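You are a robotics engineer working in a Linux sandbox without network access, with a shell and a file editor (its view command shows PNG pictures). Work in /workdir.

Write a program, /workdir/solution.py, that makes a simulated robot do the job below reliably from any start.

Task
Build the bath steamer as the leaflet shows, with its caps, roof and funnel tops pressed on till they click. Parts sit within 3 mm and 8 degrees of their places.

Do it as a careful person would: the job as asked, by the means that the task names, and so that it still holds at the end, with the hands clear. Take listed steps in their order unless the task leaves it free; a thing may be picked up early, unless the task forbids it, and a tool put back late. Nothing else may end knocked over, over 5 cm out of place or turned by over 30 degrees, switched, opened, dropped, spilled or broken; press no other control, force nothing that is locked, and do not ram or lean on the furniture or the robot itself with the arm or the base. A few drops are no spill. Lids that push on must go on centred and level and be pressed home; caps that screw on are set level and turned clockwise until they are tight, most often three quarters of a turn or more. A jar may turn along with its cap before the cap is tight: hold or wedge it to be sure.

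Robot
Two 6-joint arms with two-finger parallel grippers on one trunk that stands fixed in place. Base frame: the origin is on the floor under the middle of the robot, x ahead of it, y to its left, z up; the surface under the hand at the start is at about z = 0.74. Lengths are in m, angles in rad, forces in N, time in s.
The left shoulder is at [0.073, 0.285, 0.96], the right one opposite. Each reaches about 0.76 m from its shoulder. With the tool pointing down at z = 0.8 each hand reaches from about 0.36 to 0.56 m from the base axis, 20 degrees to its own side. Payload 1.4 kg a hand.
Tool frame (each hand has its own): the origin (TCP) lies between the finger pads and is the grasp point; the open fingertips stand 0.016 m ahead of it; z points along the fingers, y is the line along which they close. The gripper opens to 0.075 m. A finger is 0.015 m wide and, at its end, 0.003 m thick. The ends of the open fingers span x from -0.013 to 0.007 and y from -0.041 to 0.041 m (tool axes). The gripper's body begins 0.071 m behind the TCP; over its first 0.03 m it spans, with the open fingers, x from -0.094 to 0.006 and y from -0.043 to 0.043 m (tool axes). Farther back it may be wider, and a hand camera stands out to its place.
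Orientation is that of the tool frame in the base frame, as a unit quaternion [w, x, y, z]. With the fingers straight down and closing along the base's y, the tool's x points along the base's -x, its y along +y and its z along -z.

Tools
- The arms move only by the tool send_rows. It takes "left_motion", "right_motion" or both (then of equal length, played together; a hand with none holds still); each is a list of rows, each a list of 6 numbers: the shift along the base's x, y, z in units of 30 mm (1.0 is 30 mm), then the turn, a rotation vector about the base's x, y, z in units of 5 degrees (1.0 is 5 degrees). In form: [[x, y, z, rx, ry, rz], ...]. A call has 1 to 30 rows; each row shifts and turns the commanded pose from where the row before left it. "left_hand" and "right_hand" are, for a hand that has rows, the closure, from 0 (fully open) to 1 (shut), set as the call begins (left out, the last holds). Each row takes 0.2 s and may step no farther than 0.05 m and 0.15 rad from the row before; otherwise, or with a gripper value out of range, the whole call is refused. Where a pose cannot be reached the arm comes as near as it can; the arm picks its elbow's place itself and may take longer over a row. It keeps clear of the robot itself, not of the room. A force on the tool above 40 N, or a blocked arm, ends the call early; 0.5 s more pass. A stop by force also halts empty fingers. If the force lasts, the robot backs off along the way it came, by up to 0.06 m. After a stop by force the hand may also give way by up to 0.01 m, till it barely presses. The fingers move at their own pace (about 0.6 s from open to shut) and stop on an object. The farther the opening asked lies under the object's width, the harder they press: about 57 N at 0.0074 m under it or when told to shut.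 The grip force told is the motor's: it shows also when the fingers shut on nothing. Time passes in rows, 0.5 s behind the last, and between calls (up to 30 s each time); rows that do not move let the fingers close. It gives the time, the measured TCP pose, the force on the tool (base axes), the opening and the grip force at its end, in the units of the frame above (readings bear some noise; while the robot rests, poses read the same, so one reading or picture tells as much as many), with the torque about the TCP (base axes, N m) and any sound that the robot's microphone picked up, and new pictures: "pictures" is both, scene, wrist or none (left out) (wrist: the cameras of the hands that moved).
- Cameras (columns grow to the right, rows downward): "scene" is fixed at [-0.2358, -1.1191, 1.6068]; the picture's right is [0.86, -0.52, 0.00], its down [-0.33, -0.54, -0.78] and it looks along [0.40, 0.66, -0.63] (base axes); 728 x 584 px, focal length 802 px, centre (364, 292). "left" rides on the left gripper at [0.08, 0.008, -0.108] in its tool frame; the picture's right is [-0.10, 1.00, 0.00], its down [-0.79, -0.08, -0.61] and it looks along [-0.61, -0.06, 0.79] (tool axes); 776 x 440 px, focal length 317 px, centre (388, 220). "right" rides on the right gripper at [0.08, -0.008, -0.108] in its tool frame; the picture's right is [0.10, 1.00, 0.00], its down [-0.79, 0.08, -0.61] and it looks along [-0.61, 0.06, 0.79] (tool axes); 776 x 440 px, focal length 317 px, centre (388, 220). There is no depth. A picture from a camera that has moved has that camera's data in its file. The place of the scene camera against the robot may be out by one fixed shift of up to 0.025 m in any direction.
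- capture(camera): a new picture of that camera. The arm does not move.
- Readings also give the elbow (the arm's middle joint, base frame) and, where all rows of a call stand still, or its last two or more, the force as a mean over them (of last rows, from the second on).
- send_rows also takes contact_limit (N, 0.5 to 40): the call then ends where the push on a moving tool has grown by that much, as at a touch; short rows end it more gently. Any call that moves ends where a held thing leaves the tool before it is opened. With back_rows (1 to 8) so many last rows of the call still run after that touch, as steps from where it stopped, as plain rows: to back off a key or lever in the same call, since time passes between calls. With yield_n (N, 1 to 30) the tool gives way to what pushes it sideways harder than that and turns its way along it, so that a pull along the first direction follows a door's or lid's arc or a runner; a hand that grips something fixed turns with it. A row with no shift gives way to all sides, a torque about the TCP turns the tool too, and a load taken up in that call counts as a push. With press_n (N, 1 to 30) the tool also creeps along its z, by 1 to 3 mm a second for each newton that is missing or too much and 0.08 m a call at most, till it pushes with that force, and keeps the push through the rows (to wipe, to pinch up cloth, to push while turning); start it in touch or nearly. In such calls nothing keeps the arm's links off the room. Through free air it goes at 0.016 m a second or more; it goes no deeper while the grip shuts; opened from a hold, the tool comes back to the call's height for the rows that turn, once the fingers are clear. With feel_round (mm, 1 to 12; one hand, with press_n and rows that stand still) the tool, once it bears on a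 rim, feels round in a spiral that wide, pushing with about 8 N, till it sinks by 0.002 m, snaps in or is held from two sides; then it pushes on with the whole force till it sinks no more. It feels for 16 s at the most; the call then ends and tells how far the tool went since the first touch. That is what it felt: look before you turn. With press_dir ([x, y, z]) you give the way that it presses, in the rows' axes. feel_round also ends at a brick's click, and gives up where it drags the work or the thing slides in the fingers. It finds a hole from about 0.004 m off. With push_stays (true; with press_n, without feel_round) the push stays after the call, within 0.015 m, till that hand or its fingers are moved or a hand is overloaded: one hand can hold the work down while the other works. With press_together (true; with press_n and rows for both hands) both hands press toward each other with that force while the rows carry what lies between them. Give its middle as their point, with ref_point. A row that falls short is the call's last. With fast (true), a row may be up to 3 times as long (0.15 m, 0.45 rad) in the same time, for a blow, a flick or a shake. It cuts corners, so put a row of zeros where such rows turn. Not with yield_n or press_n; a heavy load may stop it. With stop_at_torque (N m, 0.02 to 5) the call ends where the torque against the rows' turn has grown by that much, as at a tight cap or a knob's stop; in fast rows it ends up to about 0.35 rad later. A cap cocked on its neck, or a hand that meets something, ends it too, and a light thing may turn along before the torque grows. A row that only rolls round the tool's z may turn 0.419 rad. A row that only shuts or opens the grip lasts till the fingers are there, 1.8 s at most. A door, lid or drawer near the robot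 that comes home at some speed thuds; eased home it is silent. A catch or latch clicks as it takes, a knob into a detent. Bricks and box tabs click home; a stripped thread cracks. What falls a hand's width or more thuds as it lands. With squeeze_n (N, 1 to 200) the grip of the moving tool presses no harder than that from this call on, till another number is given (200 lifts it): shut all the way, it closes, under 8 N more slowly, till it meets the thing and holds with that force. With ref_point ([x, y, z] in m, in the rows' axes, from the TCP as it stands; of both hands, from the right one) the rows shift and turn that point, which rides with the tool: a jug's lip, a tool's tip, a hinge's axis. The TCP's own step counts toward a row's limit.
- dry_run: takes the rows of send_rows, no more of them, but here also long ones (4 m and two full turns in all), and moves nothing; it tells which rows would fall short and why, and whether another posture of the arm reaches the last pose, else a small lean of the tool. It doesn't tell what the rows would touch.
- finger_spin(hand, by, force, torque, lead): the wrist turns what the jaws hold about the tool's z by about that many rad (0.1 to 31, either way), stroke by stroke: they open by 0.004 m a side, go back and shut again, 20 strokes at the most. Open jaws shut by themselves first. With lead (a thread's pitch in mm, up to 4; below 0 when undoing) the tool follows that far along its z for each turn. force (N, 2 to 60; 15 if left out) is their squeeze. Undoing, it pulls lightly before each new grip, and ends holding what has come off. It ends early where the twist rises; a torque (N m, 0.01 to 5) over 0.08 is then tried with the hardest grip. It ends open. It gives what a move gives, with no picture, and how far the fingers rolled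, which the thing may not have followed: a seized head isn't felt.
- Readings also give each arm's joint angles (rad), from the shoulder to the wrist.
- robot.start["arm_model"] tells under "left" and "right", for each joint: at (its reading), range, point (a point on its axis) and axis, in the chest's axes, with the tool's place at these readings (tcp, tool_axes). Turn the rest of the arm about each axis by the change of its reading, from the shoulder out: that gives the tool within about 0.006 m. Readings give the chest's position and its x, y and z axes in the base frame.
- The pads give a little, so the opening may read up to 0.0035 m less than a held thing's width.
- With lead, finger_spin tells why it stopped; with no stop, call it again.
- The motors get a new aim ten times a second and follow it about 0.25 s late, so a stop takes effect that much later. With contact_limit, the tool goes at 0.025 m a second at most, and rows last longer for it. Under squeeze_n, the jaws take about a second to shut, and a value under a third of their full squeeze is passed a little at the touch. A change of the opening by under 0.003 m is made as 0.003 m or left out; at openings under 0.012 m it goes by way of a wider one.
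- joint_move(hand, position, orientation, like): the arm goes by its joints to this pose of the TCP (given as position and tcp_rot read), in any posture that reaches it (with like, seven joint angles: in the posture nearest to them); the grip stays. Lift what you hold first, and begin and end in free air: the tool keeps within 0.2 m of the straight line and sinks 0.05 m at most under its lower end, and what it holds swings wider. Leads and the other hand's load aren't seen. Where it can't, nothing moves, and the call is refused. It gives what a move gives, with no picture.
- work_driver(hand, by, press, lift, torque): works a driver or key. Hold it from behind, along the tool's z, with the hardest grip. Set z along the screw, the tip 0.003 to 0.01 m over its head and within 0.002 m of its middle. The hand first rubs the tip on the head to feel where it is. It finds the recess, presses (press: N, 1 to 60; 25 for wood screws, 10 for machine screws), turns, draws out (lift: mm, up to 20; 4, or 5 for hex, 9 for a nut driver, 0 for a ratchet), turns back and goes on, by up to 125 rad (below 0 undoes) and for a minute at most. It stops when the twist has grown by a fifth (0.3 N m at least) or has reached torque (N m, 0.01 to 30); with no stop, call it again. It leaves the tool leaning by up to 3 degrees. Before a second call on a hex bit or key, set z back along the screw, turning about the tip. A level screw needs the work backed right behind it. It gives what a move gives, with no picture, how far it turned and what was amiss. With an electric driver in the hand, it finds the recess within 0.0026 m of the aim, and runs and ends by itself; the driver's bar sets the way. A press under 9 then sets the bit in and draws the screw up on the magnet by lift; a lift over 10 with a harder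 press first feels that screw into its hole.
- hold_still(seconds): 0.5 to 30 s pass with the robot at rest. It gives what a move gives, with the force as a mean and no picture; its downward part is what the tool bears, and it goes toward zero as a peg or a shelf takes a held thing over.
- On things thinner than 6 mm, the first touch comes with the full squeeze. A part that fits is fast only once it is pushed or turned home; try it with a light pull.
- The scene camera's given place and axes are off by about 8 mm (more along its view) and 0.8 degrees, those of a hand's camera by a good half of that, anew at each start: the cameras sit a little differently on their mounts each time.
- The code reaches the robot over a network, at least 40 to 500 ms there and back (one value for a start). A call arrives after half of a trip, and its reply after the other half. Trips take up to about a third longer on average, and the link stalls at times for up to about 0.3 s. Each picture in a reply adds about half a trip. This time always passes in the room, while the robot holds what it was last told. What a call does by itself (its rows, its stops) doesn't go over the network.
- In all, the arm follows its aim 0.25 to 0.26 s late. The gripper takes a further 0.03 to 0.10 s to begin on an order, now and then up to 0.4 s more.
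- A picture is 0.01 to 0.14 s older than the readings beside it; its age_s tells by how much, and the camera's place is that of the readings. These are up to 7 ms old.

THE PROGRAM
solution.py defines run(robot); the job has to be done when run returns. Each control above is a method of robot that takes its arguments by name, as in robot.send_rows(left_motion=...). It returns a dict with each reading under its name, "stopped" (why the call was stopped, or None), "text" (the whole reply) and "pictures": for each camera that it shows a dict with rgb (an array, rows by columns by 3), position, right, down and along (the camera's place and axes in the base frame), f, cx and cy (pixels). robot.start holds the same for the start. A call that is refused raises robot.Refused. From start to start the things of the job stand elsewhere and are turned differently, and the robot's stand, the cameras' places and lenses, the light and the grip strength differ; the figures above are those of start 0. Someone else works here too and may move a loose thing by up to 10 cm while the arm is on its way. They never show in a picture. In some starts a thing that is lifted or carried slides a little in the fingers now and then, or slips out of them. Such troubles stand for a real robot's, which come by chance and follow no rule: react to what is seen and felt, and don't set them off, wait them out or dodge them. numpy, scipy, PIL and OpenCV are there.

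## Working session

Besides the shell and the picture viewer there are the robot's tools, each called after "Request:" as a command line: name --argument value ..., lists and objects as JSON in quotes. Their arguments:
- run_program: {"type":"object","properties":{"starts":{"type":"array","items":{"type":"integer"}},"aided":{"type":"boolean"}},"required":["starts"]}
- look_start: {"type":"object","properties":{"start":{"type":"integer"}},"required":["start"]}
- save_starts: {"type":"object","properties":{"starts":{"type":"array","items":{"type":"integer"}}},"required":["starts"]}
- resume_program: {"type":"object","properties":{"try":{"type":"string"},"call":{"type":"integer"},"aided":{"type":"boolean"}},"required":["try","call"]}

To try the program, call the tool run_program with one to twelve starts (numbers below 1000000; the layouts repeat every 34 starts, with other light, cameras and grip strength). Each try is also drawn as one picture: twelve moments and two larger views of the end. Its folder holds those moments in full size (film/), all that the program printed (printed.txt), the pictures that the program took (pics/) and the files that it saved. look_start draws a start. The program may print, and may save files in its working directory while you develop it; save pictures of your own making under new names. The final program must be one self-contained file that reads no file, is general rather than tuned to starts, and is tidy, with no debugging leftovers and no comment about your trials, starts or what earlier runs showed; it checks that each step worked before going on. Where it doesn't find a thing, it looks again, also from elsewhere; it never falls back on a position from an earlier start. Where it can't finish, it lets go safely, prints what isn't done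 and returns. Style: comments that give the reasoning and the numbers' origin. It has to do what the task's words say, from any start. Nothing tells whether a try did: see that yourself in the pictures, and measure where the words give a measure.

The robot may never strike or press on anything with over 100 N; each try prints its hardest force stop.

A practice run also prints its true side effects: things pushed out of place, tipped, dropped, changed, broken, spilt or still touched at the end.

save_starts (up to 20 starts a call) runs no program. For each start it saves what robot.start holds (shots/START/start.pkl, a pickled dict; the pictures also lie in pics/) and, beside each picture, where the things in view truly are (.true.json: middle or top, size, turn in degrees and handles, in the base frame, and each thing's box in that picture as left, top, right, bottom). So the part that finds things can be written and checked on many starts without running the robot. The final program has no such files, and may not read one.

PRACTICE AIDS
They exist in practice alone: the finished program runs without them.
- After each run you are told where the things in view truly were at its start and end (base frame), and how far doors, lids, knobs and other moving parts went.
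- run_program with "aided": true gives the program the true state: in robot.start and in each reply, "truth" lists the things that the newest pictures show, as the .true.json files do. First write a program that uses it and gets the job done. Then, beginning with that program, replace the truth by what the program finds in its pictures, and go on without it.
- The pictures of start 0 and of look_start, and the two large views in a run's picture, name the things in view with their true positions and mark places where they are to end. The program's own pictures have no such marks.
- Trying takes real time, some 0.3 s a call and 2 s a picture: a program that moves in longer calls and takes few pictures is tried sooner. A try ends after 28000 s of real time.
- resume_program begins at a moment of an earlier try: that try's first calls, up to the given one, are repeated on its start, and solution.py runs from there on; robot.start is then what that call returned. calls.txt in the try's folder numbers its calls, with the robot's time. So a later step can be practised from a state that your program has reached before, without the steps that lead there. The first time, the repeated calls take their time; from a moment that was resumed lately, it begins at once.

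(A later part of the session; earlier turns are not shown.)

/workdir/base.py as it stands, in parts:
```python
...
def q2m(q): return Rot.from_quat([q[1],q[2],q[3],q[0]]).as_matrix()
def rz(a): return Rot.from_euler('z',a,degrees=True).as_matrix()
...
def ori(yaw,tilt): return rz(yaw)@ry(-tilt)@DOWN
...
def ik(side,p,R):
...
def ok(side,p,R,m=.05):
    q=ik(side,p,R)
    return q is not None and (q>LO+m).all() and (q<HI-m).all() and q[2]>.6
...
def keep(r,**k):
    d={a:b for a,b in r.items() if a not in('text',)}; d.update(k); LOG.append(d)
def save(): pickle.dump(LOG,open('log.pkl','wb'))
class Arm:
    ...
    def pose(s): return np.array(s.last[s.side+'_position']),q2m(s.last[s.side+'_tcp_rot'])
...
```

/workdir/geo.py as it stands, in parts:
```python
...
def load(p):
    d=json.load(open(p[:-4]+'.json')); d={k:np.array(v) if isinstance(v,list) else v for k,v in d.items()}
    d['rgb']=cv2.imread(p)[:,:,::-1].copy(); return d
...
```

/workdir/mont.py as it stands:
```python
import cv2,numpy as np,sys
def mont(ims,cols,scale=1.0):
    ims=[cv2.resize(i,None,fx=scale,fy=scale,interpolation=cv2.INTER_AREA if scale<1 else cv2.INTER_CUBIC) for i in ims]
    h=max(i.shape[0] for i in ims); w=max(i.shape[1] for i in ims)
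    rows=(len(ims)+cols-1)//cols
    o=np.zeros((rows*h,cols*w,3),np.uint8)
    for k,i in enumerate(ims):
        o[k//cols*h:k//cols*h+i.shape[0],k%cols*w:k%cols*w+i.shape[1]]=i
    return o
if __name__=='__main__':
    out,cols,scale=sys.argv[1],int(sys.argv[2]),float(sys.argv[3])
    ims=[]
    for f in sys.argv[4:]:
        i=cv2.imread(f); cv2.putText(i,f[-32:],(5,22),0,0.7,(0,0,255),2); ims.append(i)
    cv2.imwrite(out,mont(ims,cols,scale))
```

View /workdir/v/a.png

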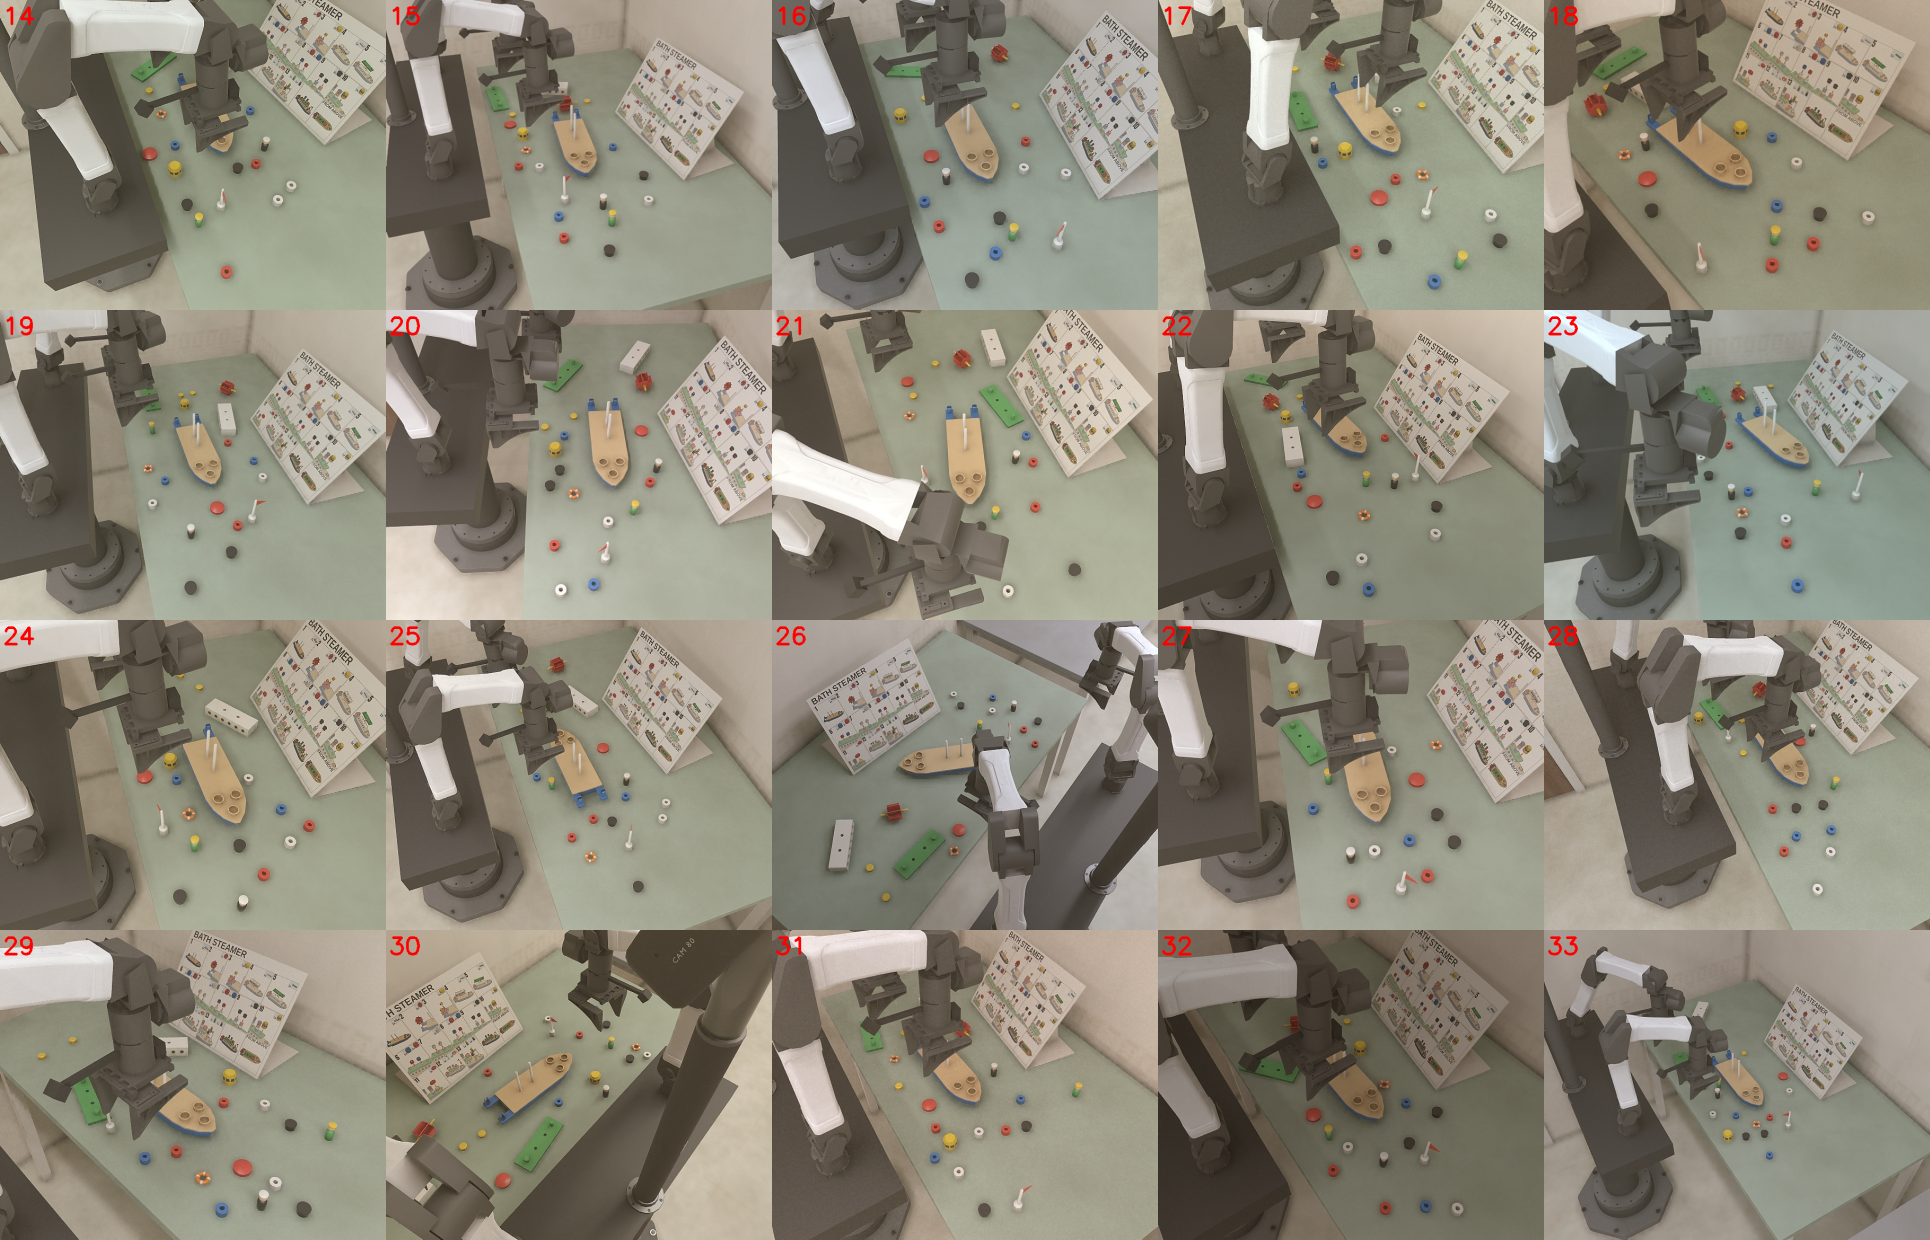

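```bash
cd /workdir; cat > rect.py <<'E'
import pickle,numpy as np,cv2
from scipy.spatial.transform import Rotation as Rot
from scipy.optimize import least_squares
from mont import mont
np.set_printoptions(precision=1,suppress=True,linewidth=200)
E=pickle.load(open('camerr.pkl','rb'))
import json
def rect(p,R,t,c,yaw,z,x0,x1,y0,y1,s):
    X,Y=np.meshgrid(np.arange(x0,x1,1/s),np.arange(y1,y0,-1/s))
    P=np.stack([X,Y,X*0+z],-1)*1e-3@Rot.from_euler('z',yaw,degrees=True).as_matrix().T+[c[0],c[1],.74]
    q=(P-t)@R; uv=(q[...,:2]/q[...,2:]*p['f']+[p['cx']-.5,p['cy']-.5]).astype('f4')
    o=cv2.remap(p['rgb'][:,:,::-1].copy(),uv[...,0],uv[...,1],cv2.INTER_CUBIC)
    for x in range(x0//10*10,x1,10):
        for y in range(y0//10*10,y1,10): cv2.circle(o,(int((x-x0)*s),int((y1-y)*s)),2 if x%50==0 and y%50==0 else 1,(0,0,255),-1)
        if x%50==0: cv2.putText(o,str(x),(int((x-x0)*s),14),0,.5,(0,0,0),1)
    return o
ims=[]
for s,c in [(0,'right'),(13,'right'),(14,'right'),(17,'right'),(1,'right'),(11,'right')]:
    d=pickle.load(open(f'shots/{s}/start.pkl','rb'));p=d['pictures'][c];x=E[s,c]
    R=Rot.from_rotvec(x[3:]).as_matrix()@np.c_[p['right'],p['down'],p['along']];t=p['position']+x[:3]
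    h=json.load(open(f'shots/{s}/pics/000_{c}.true.json'))['things'][0]
    ims.append(rect(p,R,t,h['centre'],h['yaw'],30,-180,180,-70,70,2.6))
cv2.imwrite('v/a.png',mont(ims,2))
z=lambda n,x,y,w,h:cv2.resize(cv2.imread(f'v/c{n}.png')[::-1,::-1][y:y+h,x:x+w],(600,450),interpolation=cv2.INTER_CUBIC)
cv2.imwrite('v/b.png',mont([z(1,270,220,240,180),z(2,450,270,200,150),z(5,300,270,220,165),z(4,400,250,240,180),z(10,380,270,220,165),z(25,290,240,240,180)],3))
E
python3 rect.py
```

```text
(no output)
```

View /workdir/v/a.png

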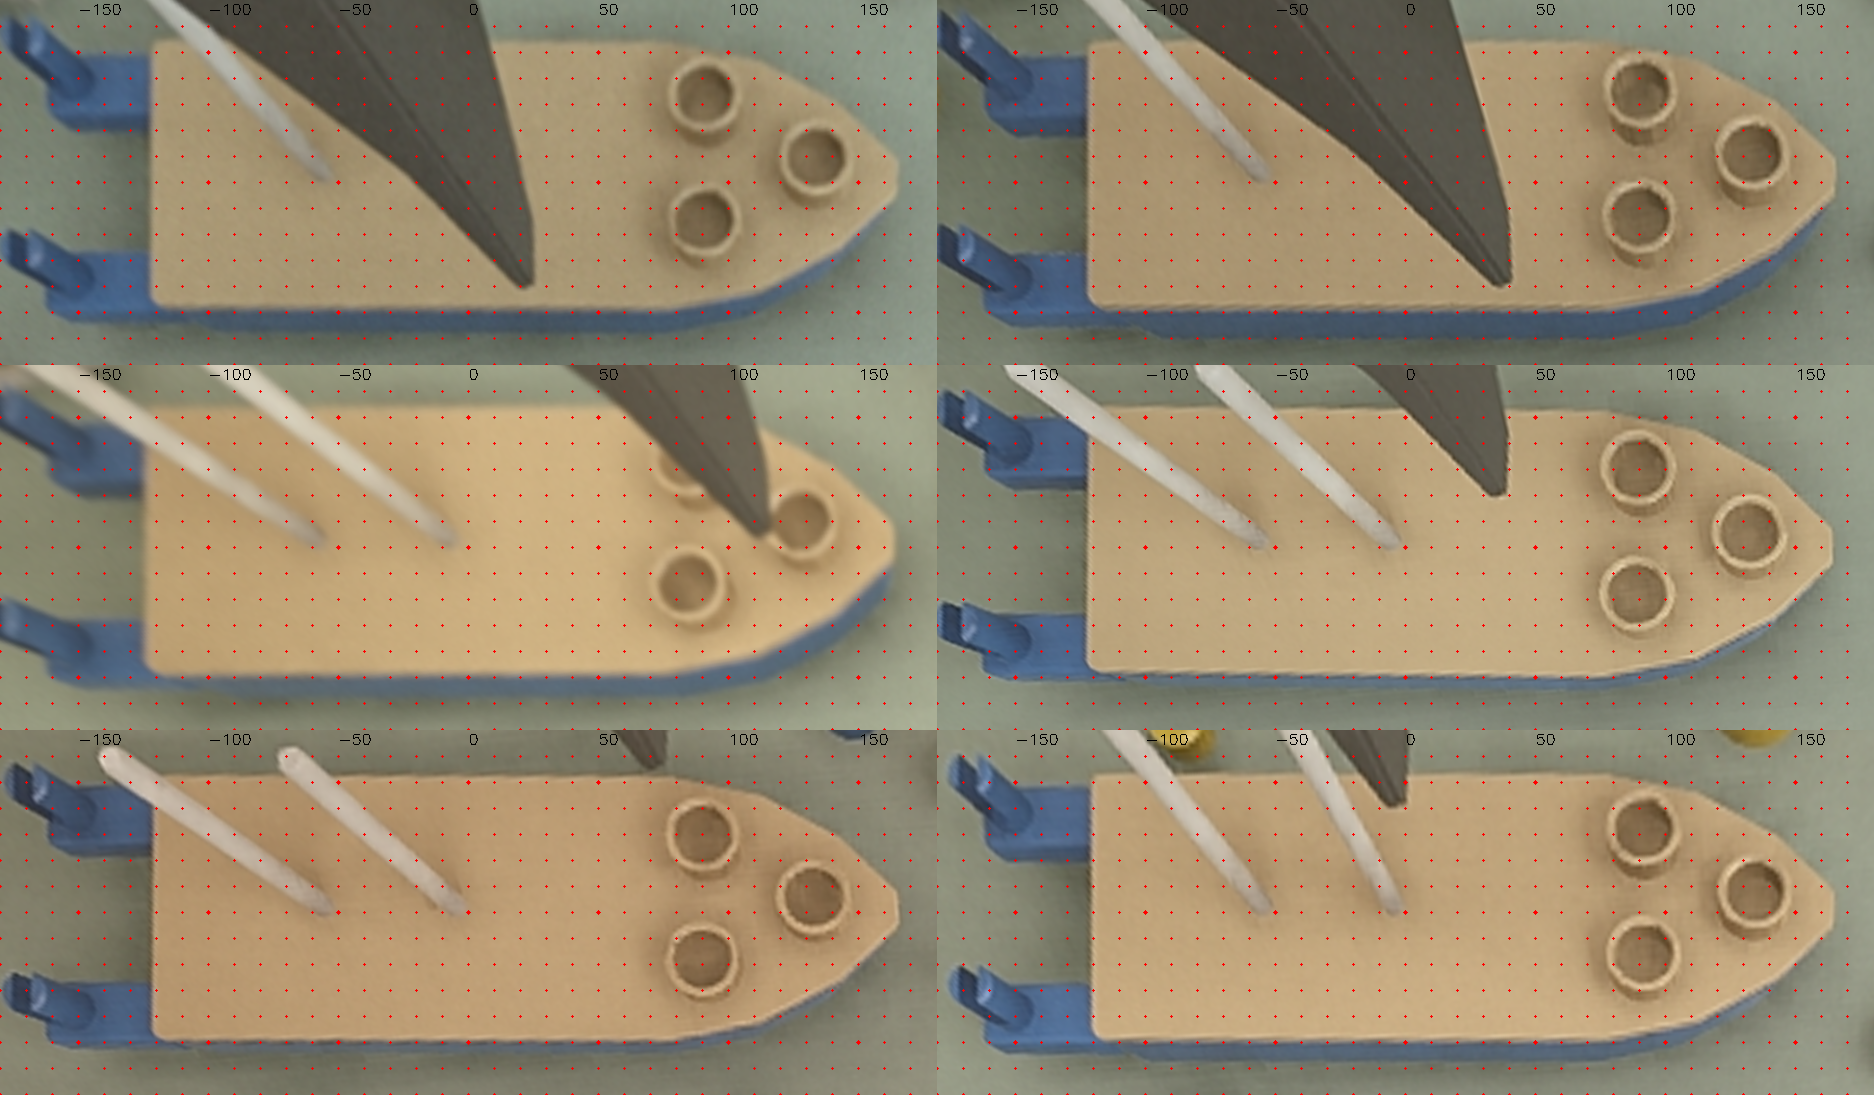

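View /workdir/v/b.png

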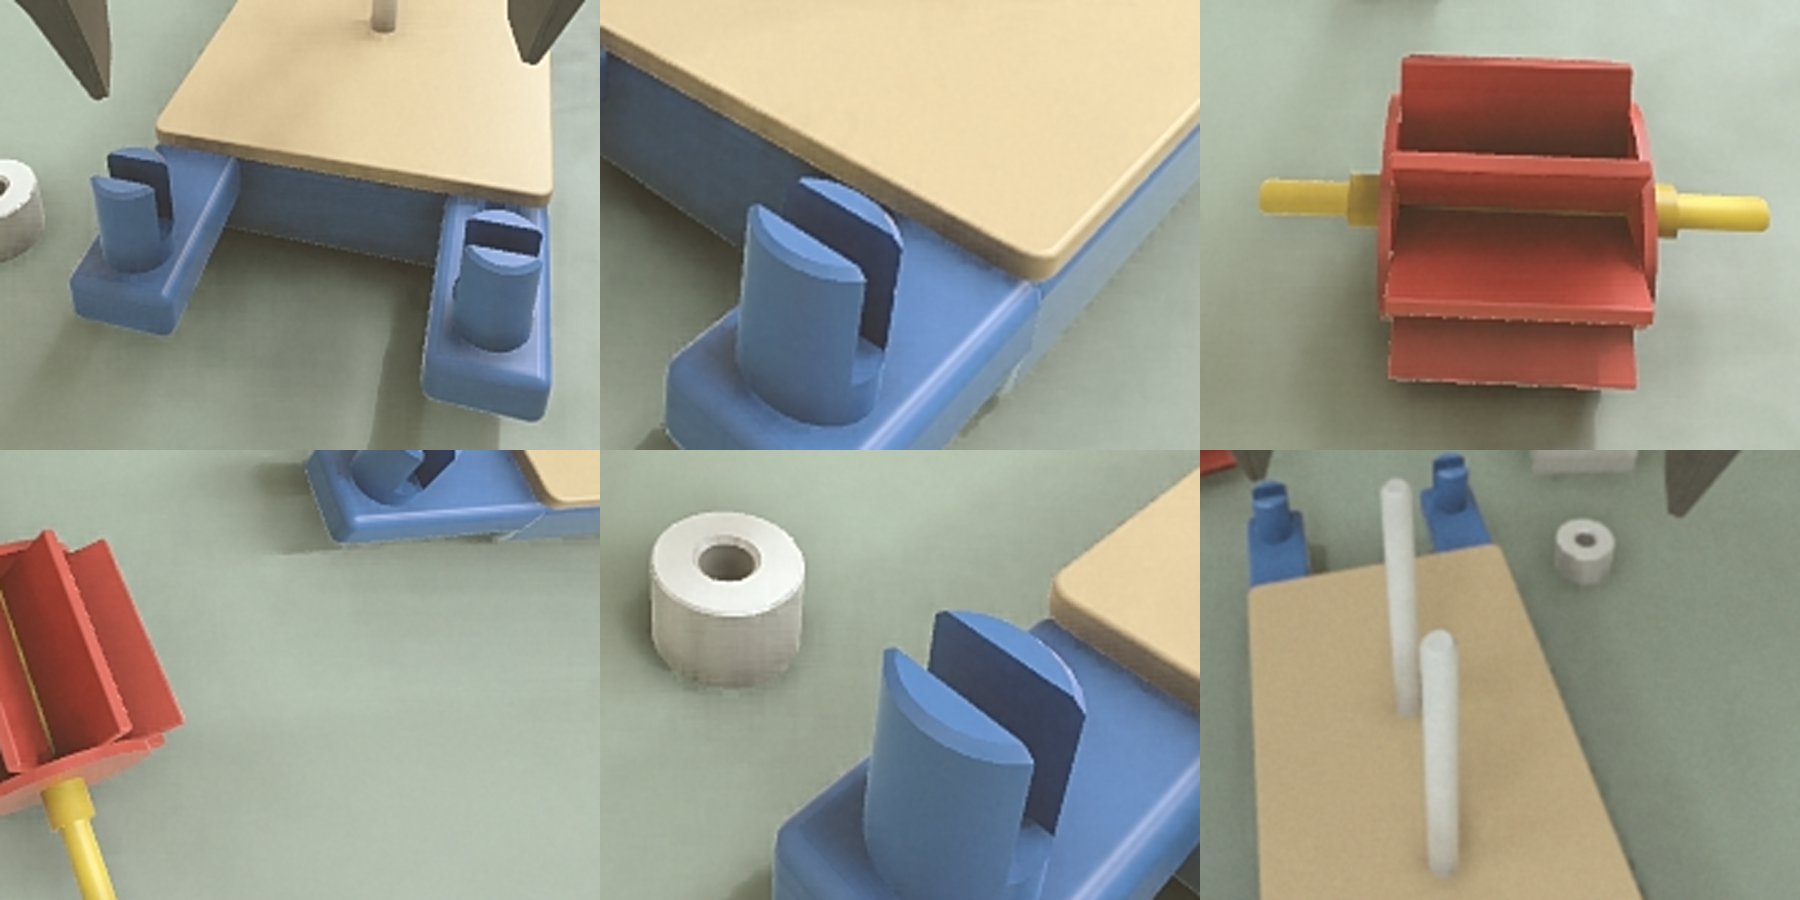

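```bash
cd /workdir; cat > fing.py <<'E'
import pickle,numpy as np,cv2
from base import q2m
from mont import mont
acc={}
for c in ('left','right'):
    S=[];Ts=[]
    for s in range(34):
        d=pickle.load(open(f'shots/{s}/start.pkl','rb'));p=d['pictures'][c]
        R=q2m(d[c+'_tcp_rot']); Rc=R.T@np.c_[p['right'],p['down'],p['along']]; t=R.T@(p['position']-d[c+'_position'])
        Ts.append(np.c_[Rc,t]); S.append(p['rgb'][:,:,::-1]/np.median(p['rgb'])*130)
    T=np.mean(Ts,0); print(c,T,np.std(Ts,0).max()); acc[c]=(np.median(S,0).clip(0,255).astype('u1'),T)
def rect(im,T,y):
    s=5;X,Z=np.meshgrid(np.arange(-70,20,1/s),np.arange(-85,25,1/s))
    q=(np.stack([X,X*0+y,Z],-1)*1e-3-T[:,3])@T[:,:3]; uv=(q[...,:2]/q[...,2:]*316.8+[387.5,219.5]).astype('f4')
    o=cv2.remap(im,uv[...,0],uv[...,1],cv2.INTER_CUBIC); o=cv2.convertScaleAbs(o,alpha=1.5)
    for x in range(-70,20,10):
        for z in range(-80,25,10): cv2.circle(o,((x+70)*s,(z+85)*s),3 if x==0==z else 1,(0,0,255),-1)
    return o
im=cv2.imread('runs/005_start0/pics/016_left.png')
a=mont([rect(*acc['left'],37.5),rect(*acc['left'],-37.5),rect(*acc['right'],37.5),rect(im,acc['left'][1],-37.5)],4)
b=mont([cv2.convertScaleAbs(i,alpha=1.5) for i in (acc['left'][0],im)],2)
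cv2.imwrite('v/a.png',mont([a,b],1))
E
python3 fing.py
```

```text
left [[-0.097  -0.7871 -0.6091  0.0798]
 [ 0.9953 -0.0767 -0.0595  0.0078]
 [ 0.0001 -0.612   0.7909 -0.1082]] 0.0011192674085397296
right [[ 0.0973 -0.7871 -0.6091  0.0797]
 [ 0.9953  0.0772  0.0593 -0.0077]
 [ 0.0004 -0.6119  0.7909 -0.1072]] 0.0011032419678512547
```

View /workdir/v/a.png

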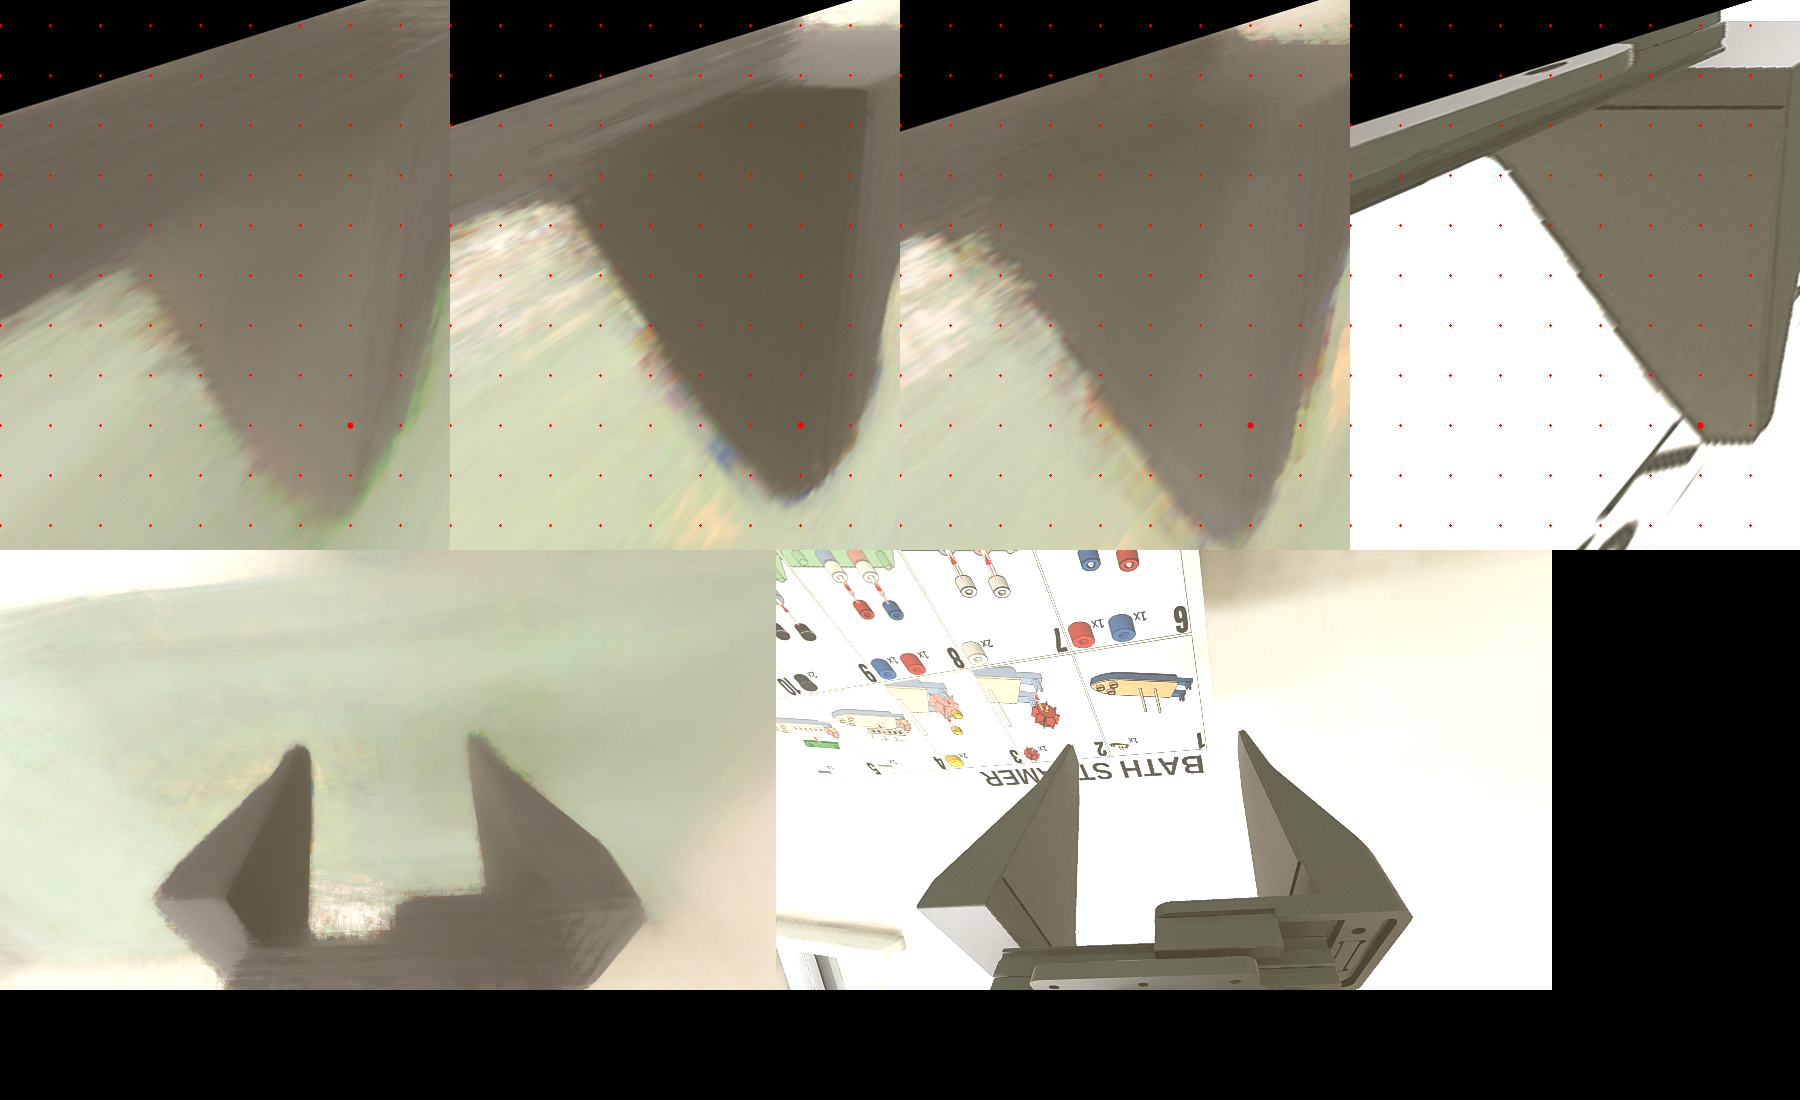

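```bash
cd /workdir; cat base.py > solution.py; cat >> solution.py <<'E'
def both(robot,a,b,ta,tb,pics=None,**k):
    # polar interpolation about each shoulder
    def path(arm,t,n):
        c=np.array([.06,.3 if arm.side=='left' else -.3,0]); p0=arm.cp-c; p1=np.array(t[:3])-c; R=ori(*t[3:])
        a0,a1=np.arctan2(p0[1],p0[0]),np.arctan2(p1[1],p1[0]); r0,r1=np.hypot(*p0[:2]),np.hypot(*p1[:2])
        A=rz(-np.degrees(a0))@arm.cR;B=rz(-np.degrees(a1))@R;w=Rot.from_matrix(B@A.T).as_rotvec()
        if not ok(arm.side,t[:3],R): print('bad',arm.side,t,ik(arm.side,t[:3],R))
        o=[]
        for s in np.linspace(0,1,n+1):
            an=a0+(a1-a0)*s;r=r0+(r1-r0)*s
            o.append((c+[r*np.cos(an),r*np.sin(an),p0[2]+(p1[2]-p0[2])*s],rz(np.degrees(an))@Rot.from_rotvec(w*s).as_matrix()@A))
        return np.array([np.r_[(q[0]-p[0])/.03,np.degrees(Rot.from_matrix(q[1]@p[1].T).as_rotvec())/5] for p,q in zip(o,o[1:])])
    r=np.r_[path(a,ta,10),path(b,tb,10)]
    n=int(max(np.linalg.norm(r[:,:3],axis=1).max()/1.4,np.linalg.norm(r[:,3:],axis=1).max()/1.6)*10)+1
    rep=robot.send_rows(right_motion=path(a,ta,n).tolist()+[[0]*6]*2,left_motion=path(b,tb,n).tolist()+[[0]*6]*2,**({'pictures':pics} if pics else {}),**k)
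    for arm,t in((a,ta),(b,tb)): arm.cp,arm.cR,arm.last=np.array(t[:3]),ori(*t[3:]),rep
    keep(rep); print(rep['clock'],np.round((a.pose()[0]-a.cp)*1e3),np.round((b.pose()[0]-b.cp)*1e3),rep['right_grip_width'],rep['stopped'])
    assert not rep['stopped']
def run(robot):
    keep(robot.start)
    a=Arm(robot,'right'); b=Arm(robot,'left')
    m=lambda t:(t[0],-t[1],t[2],-t[3],t[4])
    t=(.33,-.3,.97,0,0)
    for g in (.3,.55,.75,1,0): both(robot,a,b,t,m(t),'wrist',left_hand=g,right_hand=g)
    both(robot,a,b,(.45,-.12,.97,35,10),(.42,.36,.95,35,10),'wrist')
    both(robot,a,b,(.5,-.22,.96,-25,15),(.53,.25,.97,-20,15),'wrist')
    both(robot,a,b,(.5,-.45,.97,5,15),(.43,.07,.96,-60,10),'wrist')
    both(robot,a,b,(.33,-.55,.97,-15,0),(.33,.0,.97,0,0),'wrist')
    t=(.3,-.45,.98,-30,0)
    both(robot,a,b,t,m(t))
    both(robot,a,b,(.0,-.53,.98,-105,0),(.1,.53,.98,80,0),'scene')
    save()
    print(' '*1500)
E
```

```text
(no output)
```

Request:
run_program --starts '[0,26,29]' --aided true

```text
start 0: the program crashed; ended at 30 s after 11 calls; force stops 0; side effects: none; picture: runs/007_start0/film.png
truly, at the start (base frame, m): steamer hull middle [0.371, -0.192, 0.806], turned -91.0 degrees; paddle wheel middle [0.3, 0.052, 0.766], turned -79.0 degrees; saloon middle [0.51, 0.072, 0.755], turned -103.0 degrees; upper deck middle [0.285, 0.21, 0.753], turned 140.0 degrees; wheelhouse middle [0.265, -0.218, 0.757], turned 24.0 degrees; lifebuoy middle [0.481, -0.363, 0.745], turned -177.0 degrees; red funnel ring middle [0.212, -0.296, 0.748], turned 99.0 degrees; blue funnel ring middle [0.273, -0.401, 0.748], turned -9.0 degrees; white funnel ring middle [0.468, -0.064, 0.748], turned 37.0 degrees; white funnel ring middle [0.293, -0.494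, 0.748], turned 63.0 degrees; blue funnel ring middle [0.569, -0.233, 0.748], turned 34.0 degrees; red funnel ring middle [0.492, -0.443, 0.748], turned -118.0 degrees; toy captain middle [0.194, -0.563, 0.763], turned 11.0 degrees; toy sailor middle [0.491, -0.284, 0.763], turned 21.0 degrees; mast middle [0.347, -0.494, 0.788], turned -87.0 degrees; bearing cap middle [0.404, 0.23, 0.746], turned 113.0 degrees
truly, at the end (base frame, m): steamer hull middle [0.371, -0.192, 0.806], turned -91.0 degrees; paddle wheel middle [0.3, 0.052, 0.766], turned -79.0 degrees; saloon middle [0.51, 0.072, 0.755], turned -103.0 degrees; upper deck middle [0.285, 0.21, 0.753], turned 140.0 degrees; wheelhouse middle [0.265, -0.218, 0.757], turned 24.0 degrees; lifebuoy middle [0.481, -0.363, 0.745], turned -177.0 degrees; red funnel ring middle [0.212, -0.296, 0.748], turned 99.0 degrees; blue funnel ring middle [0.273, -0.401, 0.748], turned -9.0 degrees; white funnel ring middle [0.468, -0.064, 0.748], turned 37.0 degrees; white funnel ring middle [0.293, -0.494, 0.748], turned 63.0 degrees; blue funnel ring middle [0.569, -0.233, 0.748], turned 34.0 degrees; red funnel ring middle [0.492, -0.443, 0.748], turned -118.0 degrees; toy captain middle [0.194, -0.563, 0.763], turned 11.0 degrees; toy sailor middle [0.491, -0.284, 0.763], turned 21.0 degrees; mast middle [0.347, -0.494, 0.788], turned -87.0 degrees; bearing cap middle [0.404, 0.23, 0.746], turned 113.0 degrees
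3.0 [ 1. -1. -1.] [ 1. -0. -1.] 0.053 None
5.0 [ 1.  0. -1.] [ 1. -0. -1.] 0.0341 None
7.1 [ 0. -0. -1.] [ 1. -0. -1.] 0.019 None
9.2 [ 0. -0. -1.] [ 1.  0. -1.] 0.0 None
11.5 [ 1. -0. -1.] [ 1.  0. -1.] 0.0749 None
14.4 [0. 1. 0.] [ 1. -1.  1.] 0.0749 None
17.7 [0. 0. 0.] [ 0.  0. -2.] 0.0749 None
20.6 [-0.  1.  2.] [ 1. -0. -2.] 0.0749 None
bad left (0.33, 0.0, 0.97, 0, 0) [0.7626 0.6805 0.9507 1.5104 1.5708 0.7626]
bad left (0.33, 0.0, 0.97, 0, 0) [0.7626 0.6805 0.9507 1.5104 1.5708 0.7626]
23.9 [1. 1. 0.] [ 1.  1. -2.] 0.0749 None
28.4 [-1. -1. -1.] [ 0.  0. -1.] 0.0749 None
29.8 [278.  58.  -1.] [191. -77.  -0.] 0.0749 stopped in row 3 (left hand): the arm was blocked (forearm on something outside); the commanded pose is now the measured one
Traceback (most recent call last):
  File "solution.py", line 84, in run
    both(robot,a,b,(.0,-.53,.98,-105,0),(.1,.53,.98,80,0),'scene')
    ~~~~^^^^^^^^^^^^^^^^^^^^^^^^^^^^^^^^^^^^^^^^^^^^^^^^^^^^^^^^^^
  File "solution.py", line 71, in both
    assert not rep['stopped']
           ^^^^^^^^^^^^^^^^^^
AssertionError

start 26: the program ran to its end; ended at 28 s after 11 calls; force stops 0; side effects: none; picture: runs/007_start26/film.png
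truly, at the start (base frame, m): steamer hull middle [0.578, -0.116, 0.806], turned 47.0 degrees; paddle wheel middle [0.584, 0.149, 0.766], turned 141.0 degrees; saloon middle [0.644, 0.328, 0.755], turned 128.0 degrees; upper deck middle [0.435, 0.203, 0.753], turned -94.0 degrees; wheelhouse middle [0.378, -0.1, 0.757], turned -62.0 degrees; lifebuoy middle [0.354, 0.134, 0.745], turned 170.0 degrees; red funnel ring middle [0.438, -0.407, 0.748], turned -121.0 degrees; blue funnel ring middle [0.622, -0.472, 0.748], turned 17.0 degrees; white funnel ring middle [0.584, -0.412, 0.748], turned -45.0 degrees; white funnel ring middle [0.755, -0.392, 0.748], turned -123.0 degrees; blue funnel ring middle [0.361, -0.184, 0.748], turned 150.0 degrees; red funnel ring middle [0.368, -0.374, 0.748], turned -114.0 degrees; toy captain middle [0.526, -0.471, 0.763], turned -87.0 degrees; toy sailor middle [0.575, -0.315, 0.763], turned -162.0 degrees; mast middle [0.463, -0.333, 0.788], turned 135.0 degrees; bearing cap middle [0.526, 0.33, 0.746], turned -146.0 degrees
truly, at the end (base frame, m): steamer hull middle [0.578, -0.116, 0.806], turned 47.0 degrees; paddle wheel middle [0.584, 0.149, 0.766], turned 141.0 degrees; saloon middle [0.644, 0.328, 0.755], turned 128.0 degrees; upper deck middle [0.435, 0.203, 0.753], turned -94.0 degrees; wheelhouse middle [0.378, -0.1, 0.757], turned -62.0 degrees; lifebuoy middle [0.354, 0.134, 0.745], turned 170.0 degrees; red funnel ring middle [0.438, -0.407, 0.748], turned -121.0 degrees; blue funnel ring middle [0.622, -0.472, 0.748], turned 17.0 degrees; white funnel ring middle [0.584, -0.412, 0.748], turned -45.0 degrees; white funnel ring middle [0.755, -0.392, 0.748], turned -123.0 degrees; blue funnel ring middle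 [0.361, -0.184, 0.748], turned 150.0 degrees; red funnel ring middle [0.368, -0.374, 0.748], turned -114.0 degrees; toy captain middle [0.526, -0.471, 0.763], turned -87.0 degrees; toy sailor middle [0.575, -0.315, 0.763], turned -162.0 degrees; mast middle [0.463, -0.333, 0.788], turned 135.0 degrees; bearing cap middle [0.526, 0.33, 0.746], turned -146.0 degrees
2.7 [-1.  0. -1.] [-1.  1.  0.] 0.0529 None
4.3 [-1. -0. -1.] [-1.  1. -0.] 0.034 None
6.0 [-1.  0. -1.] [-1.  2.  0.] 0.0189 None
7.7 [-1.  0. -0.] [-1.  1.  0.] 0.0 None
9.6 [-1.  0. -1.] [-0.  1.  0.] 0.0751 None
12.1 [-0.  1. -1.] [-1. -1.  1.] 0.0751 None
15.0 [-1.  1. -0.] [ 1. -0.  1.] 0.0751 None
17.4 [-1.  0.  1.] [-1.  0. -2.] 0.0751 None
bad left (0.33, 0.0, 0.97, 0, 0) [0.7626 0.6805 0.9507 1.5104 1.5708 0.7626]
bad left (0.33, 0.0, 0.97, 0, 0) [0.7626 0.6805 0.9507 1.5104 1.5708 0.7626]
20.3 [ 0.  1. -0.] [ 1. -1. -1.] 0.0751 None
24.4 [-0.  1.  0.] [-1.  1.  0.] 0.0751 None
27.5 [-0. -0.  1.] [-0. -0.  0.] 0.0751 None

start 29: the program crashed; ended at 29 s after 11 calls; force stops 0; side effects: none; picture: runs/007_start29/film.png
truly, at the start (base frame, m): steamer hull middle [0.545, -0.16, 0.806], turned -91.0 degrees; paddle wheel middle [0.67, 0.171, 0.766], turned -82.0 degrees; saloon middle [0.689, 0.022, 0.755], turned -42.0 degrees; upper deck middle [0.418, -0.011, 0.753], turned -109.0 degrees; wheelhouse middle [0.728, -0.213, 0.757], turned -128.0 degrees; lifebuoy middle [0.446, -0.384, 0.745], turned -71.0 degrees; red funnel ring middle [0.453, -0.294, 0.748], turned 59.0 degrees; blue funnel ring middle [0.416, -0.464, 0.748], turned -167.0 degrees; white funnel ring middle [0.541, -0.501, 0.748], turned -54.0 degrees; white funnel ring middle [0.715, -0.341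, 0.748], turned -112.0 degrees; blue funnel ring middle [0.391, -0.259, 0.748], turned 45.0 degrees; red funnel ring middle [0.648, -0.263, 0.748], turned -173.0 degrees; toy captain middle [0.481, -0.512, 0.763], turned 103.0 degrees; toy sailor middle [0.74, -0.51, 0.763], turned -20.0 degrees; mast middle [0.381, -0.144, 0.788], turned 36.0 degrees; bearing cap middle [0.529, 0.242, 0.746], turned -151.0 degrees
truly, at the end (base frame, m): steamer hull middle [0.545, -0.16, 0.806], turned -91.0 degrees; paddle wheel middle [0.67, 0.171, 0.766], turned -82.0 degrees; saloon middle [0.689, 0.022, 0.755], turned -42.0 degrees; upper deck middle [0.418, -0.011, 0.753], turned -109.0 degrees; wheelhouse middle [0.728, -0.213, 0.757], turned -128.0 degrees; lifebuoy middle [0.446, -0.384, 0.745], turned -71.0 degrees; red funnel ring middle [0.453, -0.294, 0.748], turned 59.0 degrees; blue funnel ring middle [0.416, -0.464, 0.748], turned -167.0 degrees; white funnel ring middle [0.541, -0.501, 0.748], turned -54.0 degrees; white funnel ring middle [0.715, -0.341, 0.748], turned -112.0 degrees; blue funnel ring middle [0.391, -0.259, 0.748], turned 45.0 degrees; red funnel ring middle [0.648, -0.263, 0.748], turned -173.0 degrees; toy captain middle [0.481, -0.512, 0.763], turned 103.0 degrees; toy sailor middle [0.74, -0.51, 0.763], turned -20.0 degrees; mast middle [0.381, -0.144, 0.788], turned 36.0 degrees; bearing cap middle [0.529, 0.242, 0.746], turned -151.0 degrees
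1.5 [ 0.  1. -1.] [0. 0. 2.] 0.053 None
3.6 [ 0.  1. -0.] [ 0. -0.  2.] 0.0341 None
5.6 [ 0.  1. -0.] [ 0. -0.  1.] 0.0189 None
8.0 [ 1.  1. -1.] [ 0. -0.  1.] 0.0 None
10.3 [ 1.  1. -1.] [0. 0. 1.] 0.075 None
13.1 [-2. -0.  1.] [-2. -0.  2.] 0.075 None
16.3 [-1. -0.  0.] [-2. -0.  3.] 0.075 None
19.2 [-0.  0. -1.] [ 1.  2. -3.] 0.075 None
bad left (0.33, 0.0, 0.97, 0, 0) [0.7626 0.6805 0.9507 1.5104 1.5708 0.7626]
bad left (0.33, 0.0, 0.97, 0, 0) [0.7626 0.6805 0.9507 1.5104 1.5708 0.7626]
22.4 [ 0.  1. -2.] [ 1. -1. -2.] 0.075 None
26.9 [ 0.  0. -0.] [ 0. -0. -1.] 0.075 None
28.5 [240.  28.  -0.] [159. -49.   0.] 0.075 stopped in row 4 (left hand): the arm was blocked; the commanded pose is now the measured one
Traceback (most recent call last):
  File "solution.py", line 84, in run
    both(robot,a,b,(.0,-.53,.98,-105,0),(.1,.53,.98,80,0),'scene')
    ~~~~^^^^^^^^^^^^^^^^^^^^^^^^^^^^^^^^^^^^^^^^^^^^^^^^^^^^^^^^^^
  File "solution.py", line 71, in both
    assert not rep['stopped']
           ^^^^^^^^^^^^^^^^^^
AssertionError
```

```bash
cd /workdir; cat > top.py <<'E'
import pickle,numpy as np,cv2,json,sys
from scipy.spatial.transform import Rotation as Rot
from mont import mont
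E=pickle.load(open('camerr.pkl','rb'))
ims=[]
for s in (0,29,26,10,5,33,22,19,23,21):
    d=pickle.load(open(f'shots/{s}/start.pkl','rb'))
    Y,X=np.meshgrid(np.arange(.9,-1.,-.005),np.arange(1.3,-.1,-.005)); o=None
    for c in ('scene','left'):
        p=d['pictures'][c];x=E[s,c]
        R=Rot.from_rotvec(x[3:]).as_matrix()@np.c_[p['right'],p['down'],p['along']];t=p['position']+x[:3]
        q=(np.stack([X,Y,X*0+.74],-1)-t)@R; uv=(q[...,:2]/np.maximum(q[...,2:],1e-3)*p['f']+[p['cx']-.5,p['cy']-.5]).astype('f4')
        i=cv2.remap(p['rgb'][:,:,::-1].copy(),uv[...,0],uv[...,1],cv2.INTER_LINEAR)
        for y in np.arange(-.8,.9,.2):
            for x in np.arange(0,1.3,.2): cv2.circle(i,(int((.9-y)*200),int((1.3-x)*200)),3 if abs(y)<.01 else 1,(0,0,255),-1)
        cv2.putText(i,str(s),(5,25),0,.8,(0,0,255),2); ims.append(i)
cv2.imwrite('v/a.png',mont(ims,4,1.15))
E
python3 top.py
```

```text
(no output)
```

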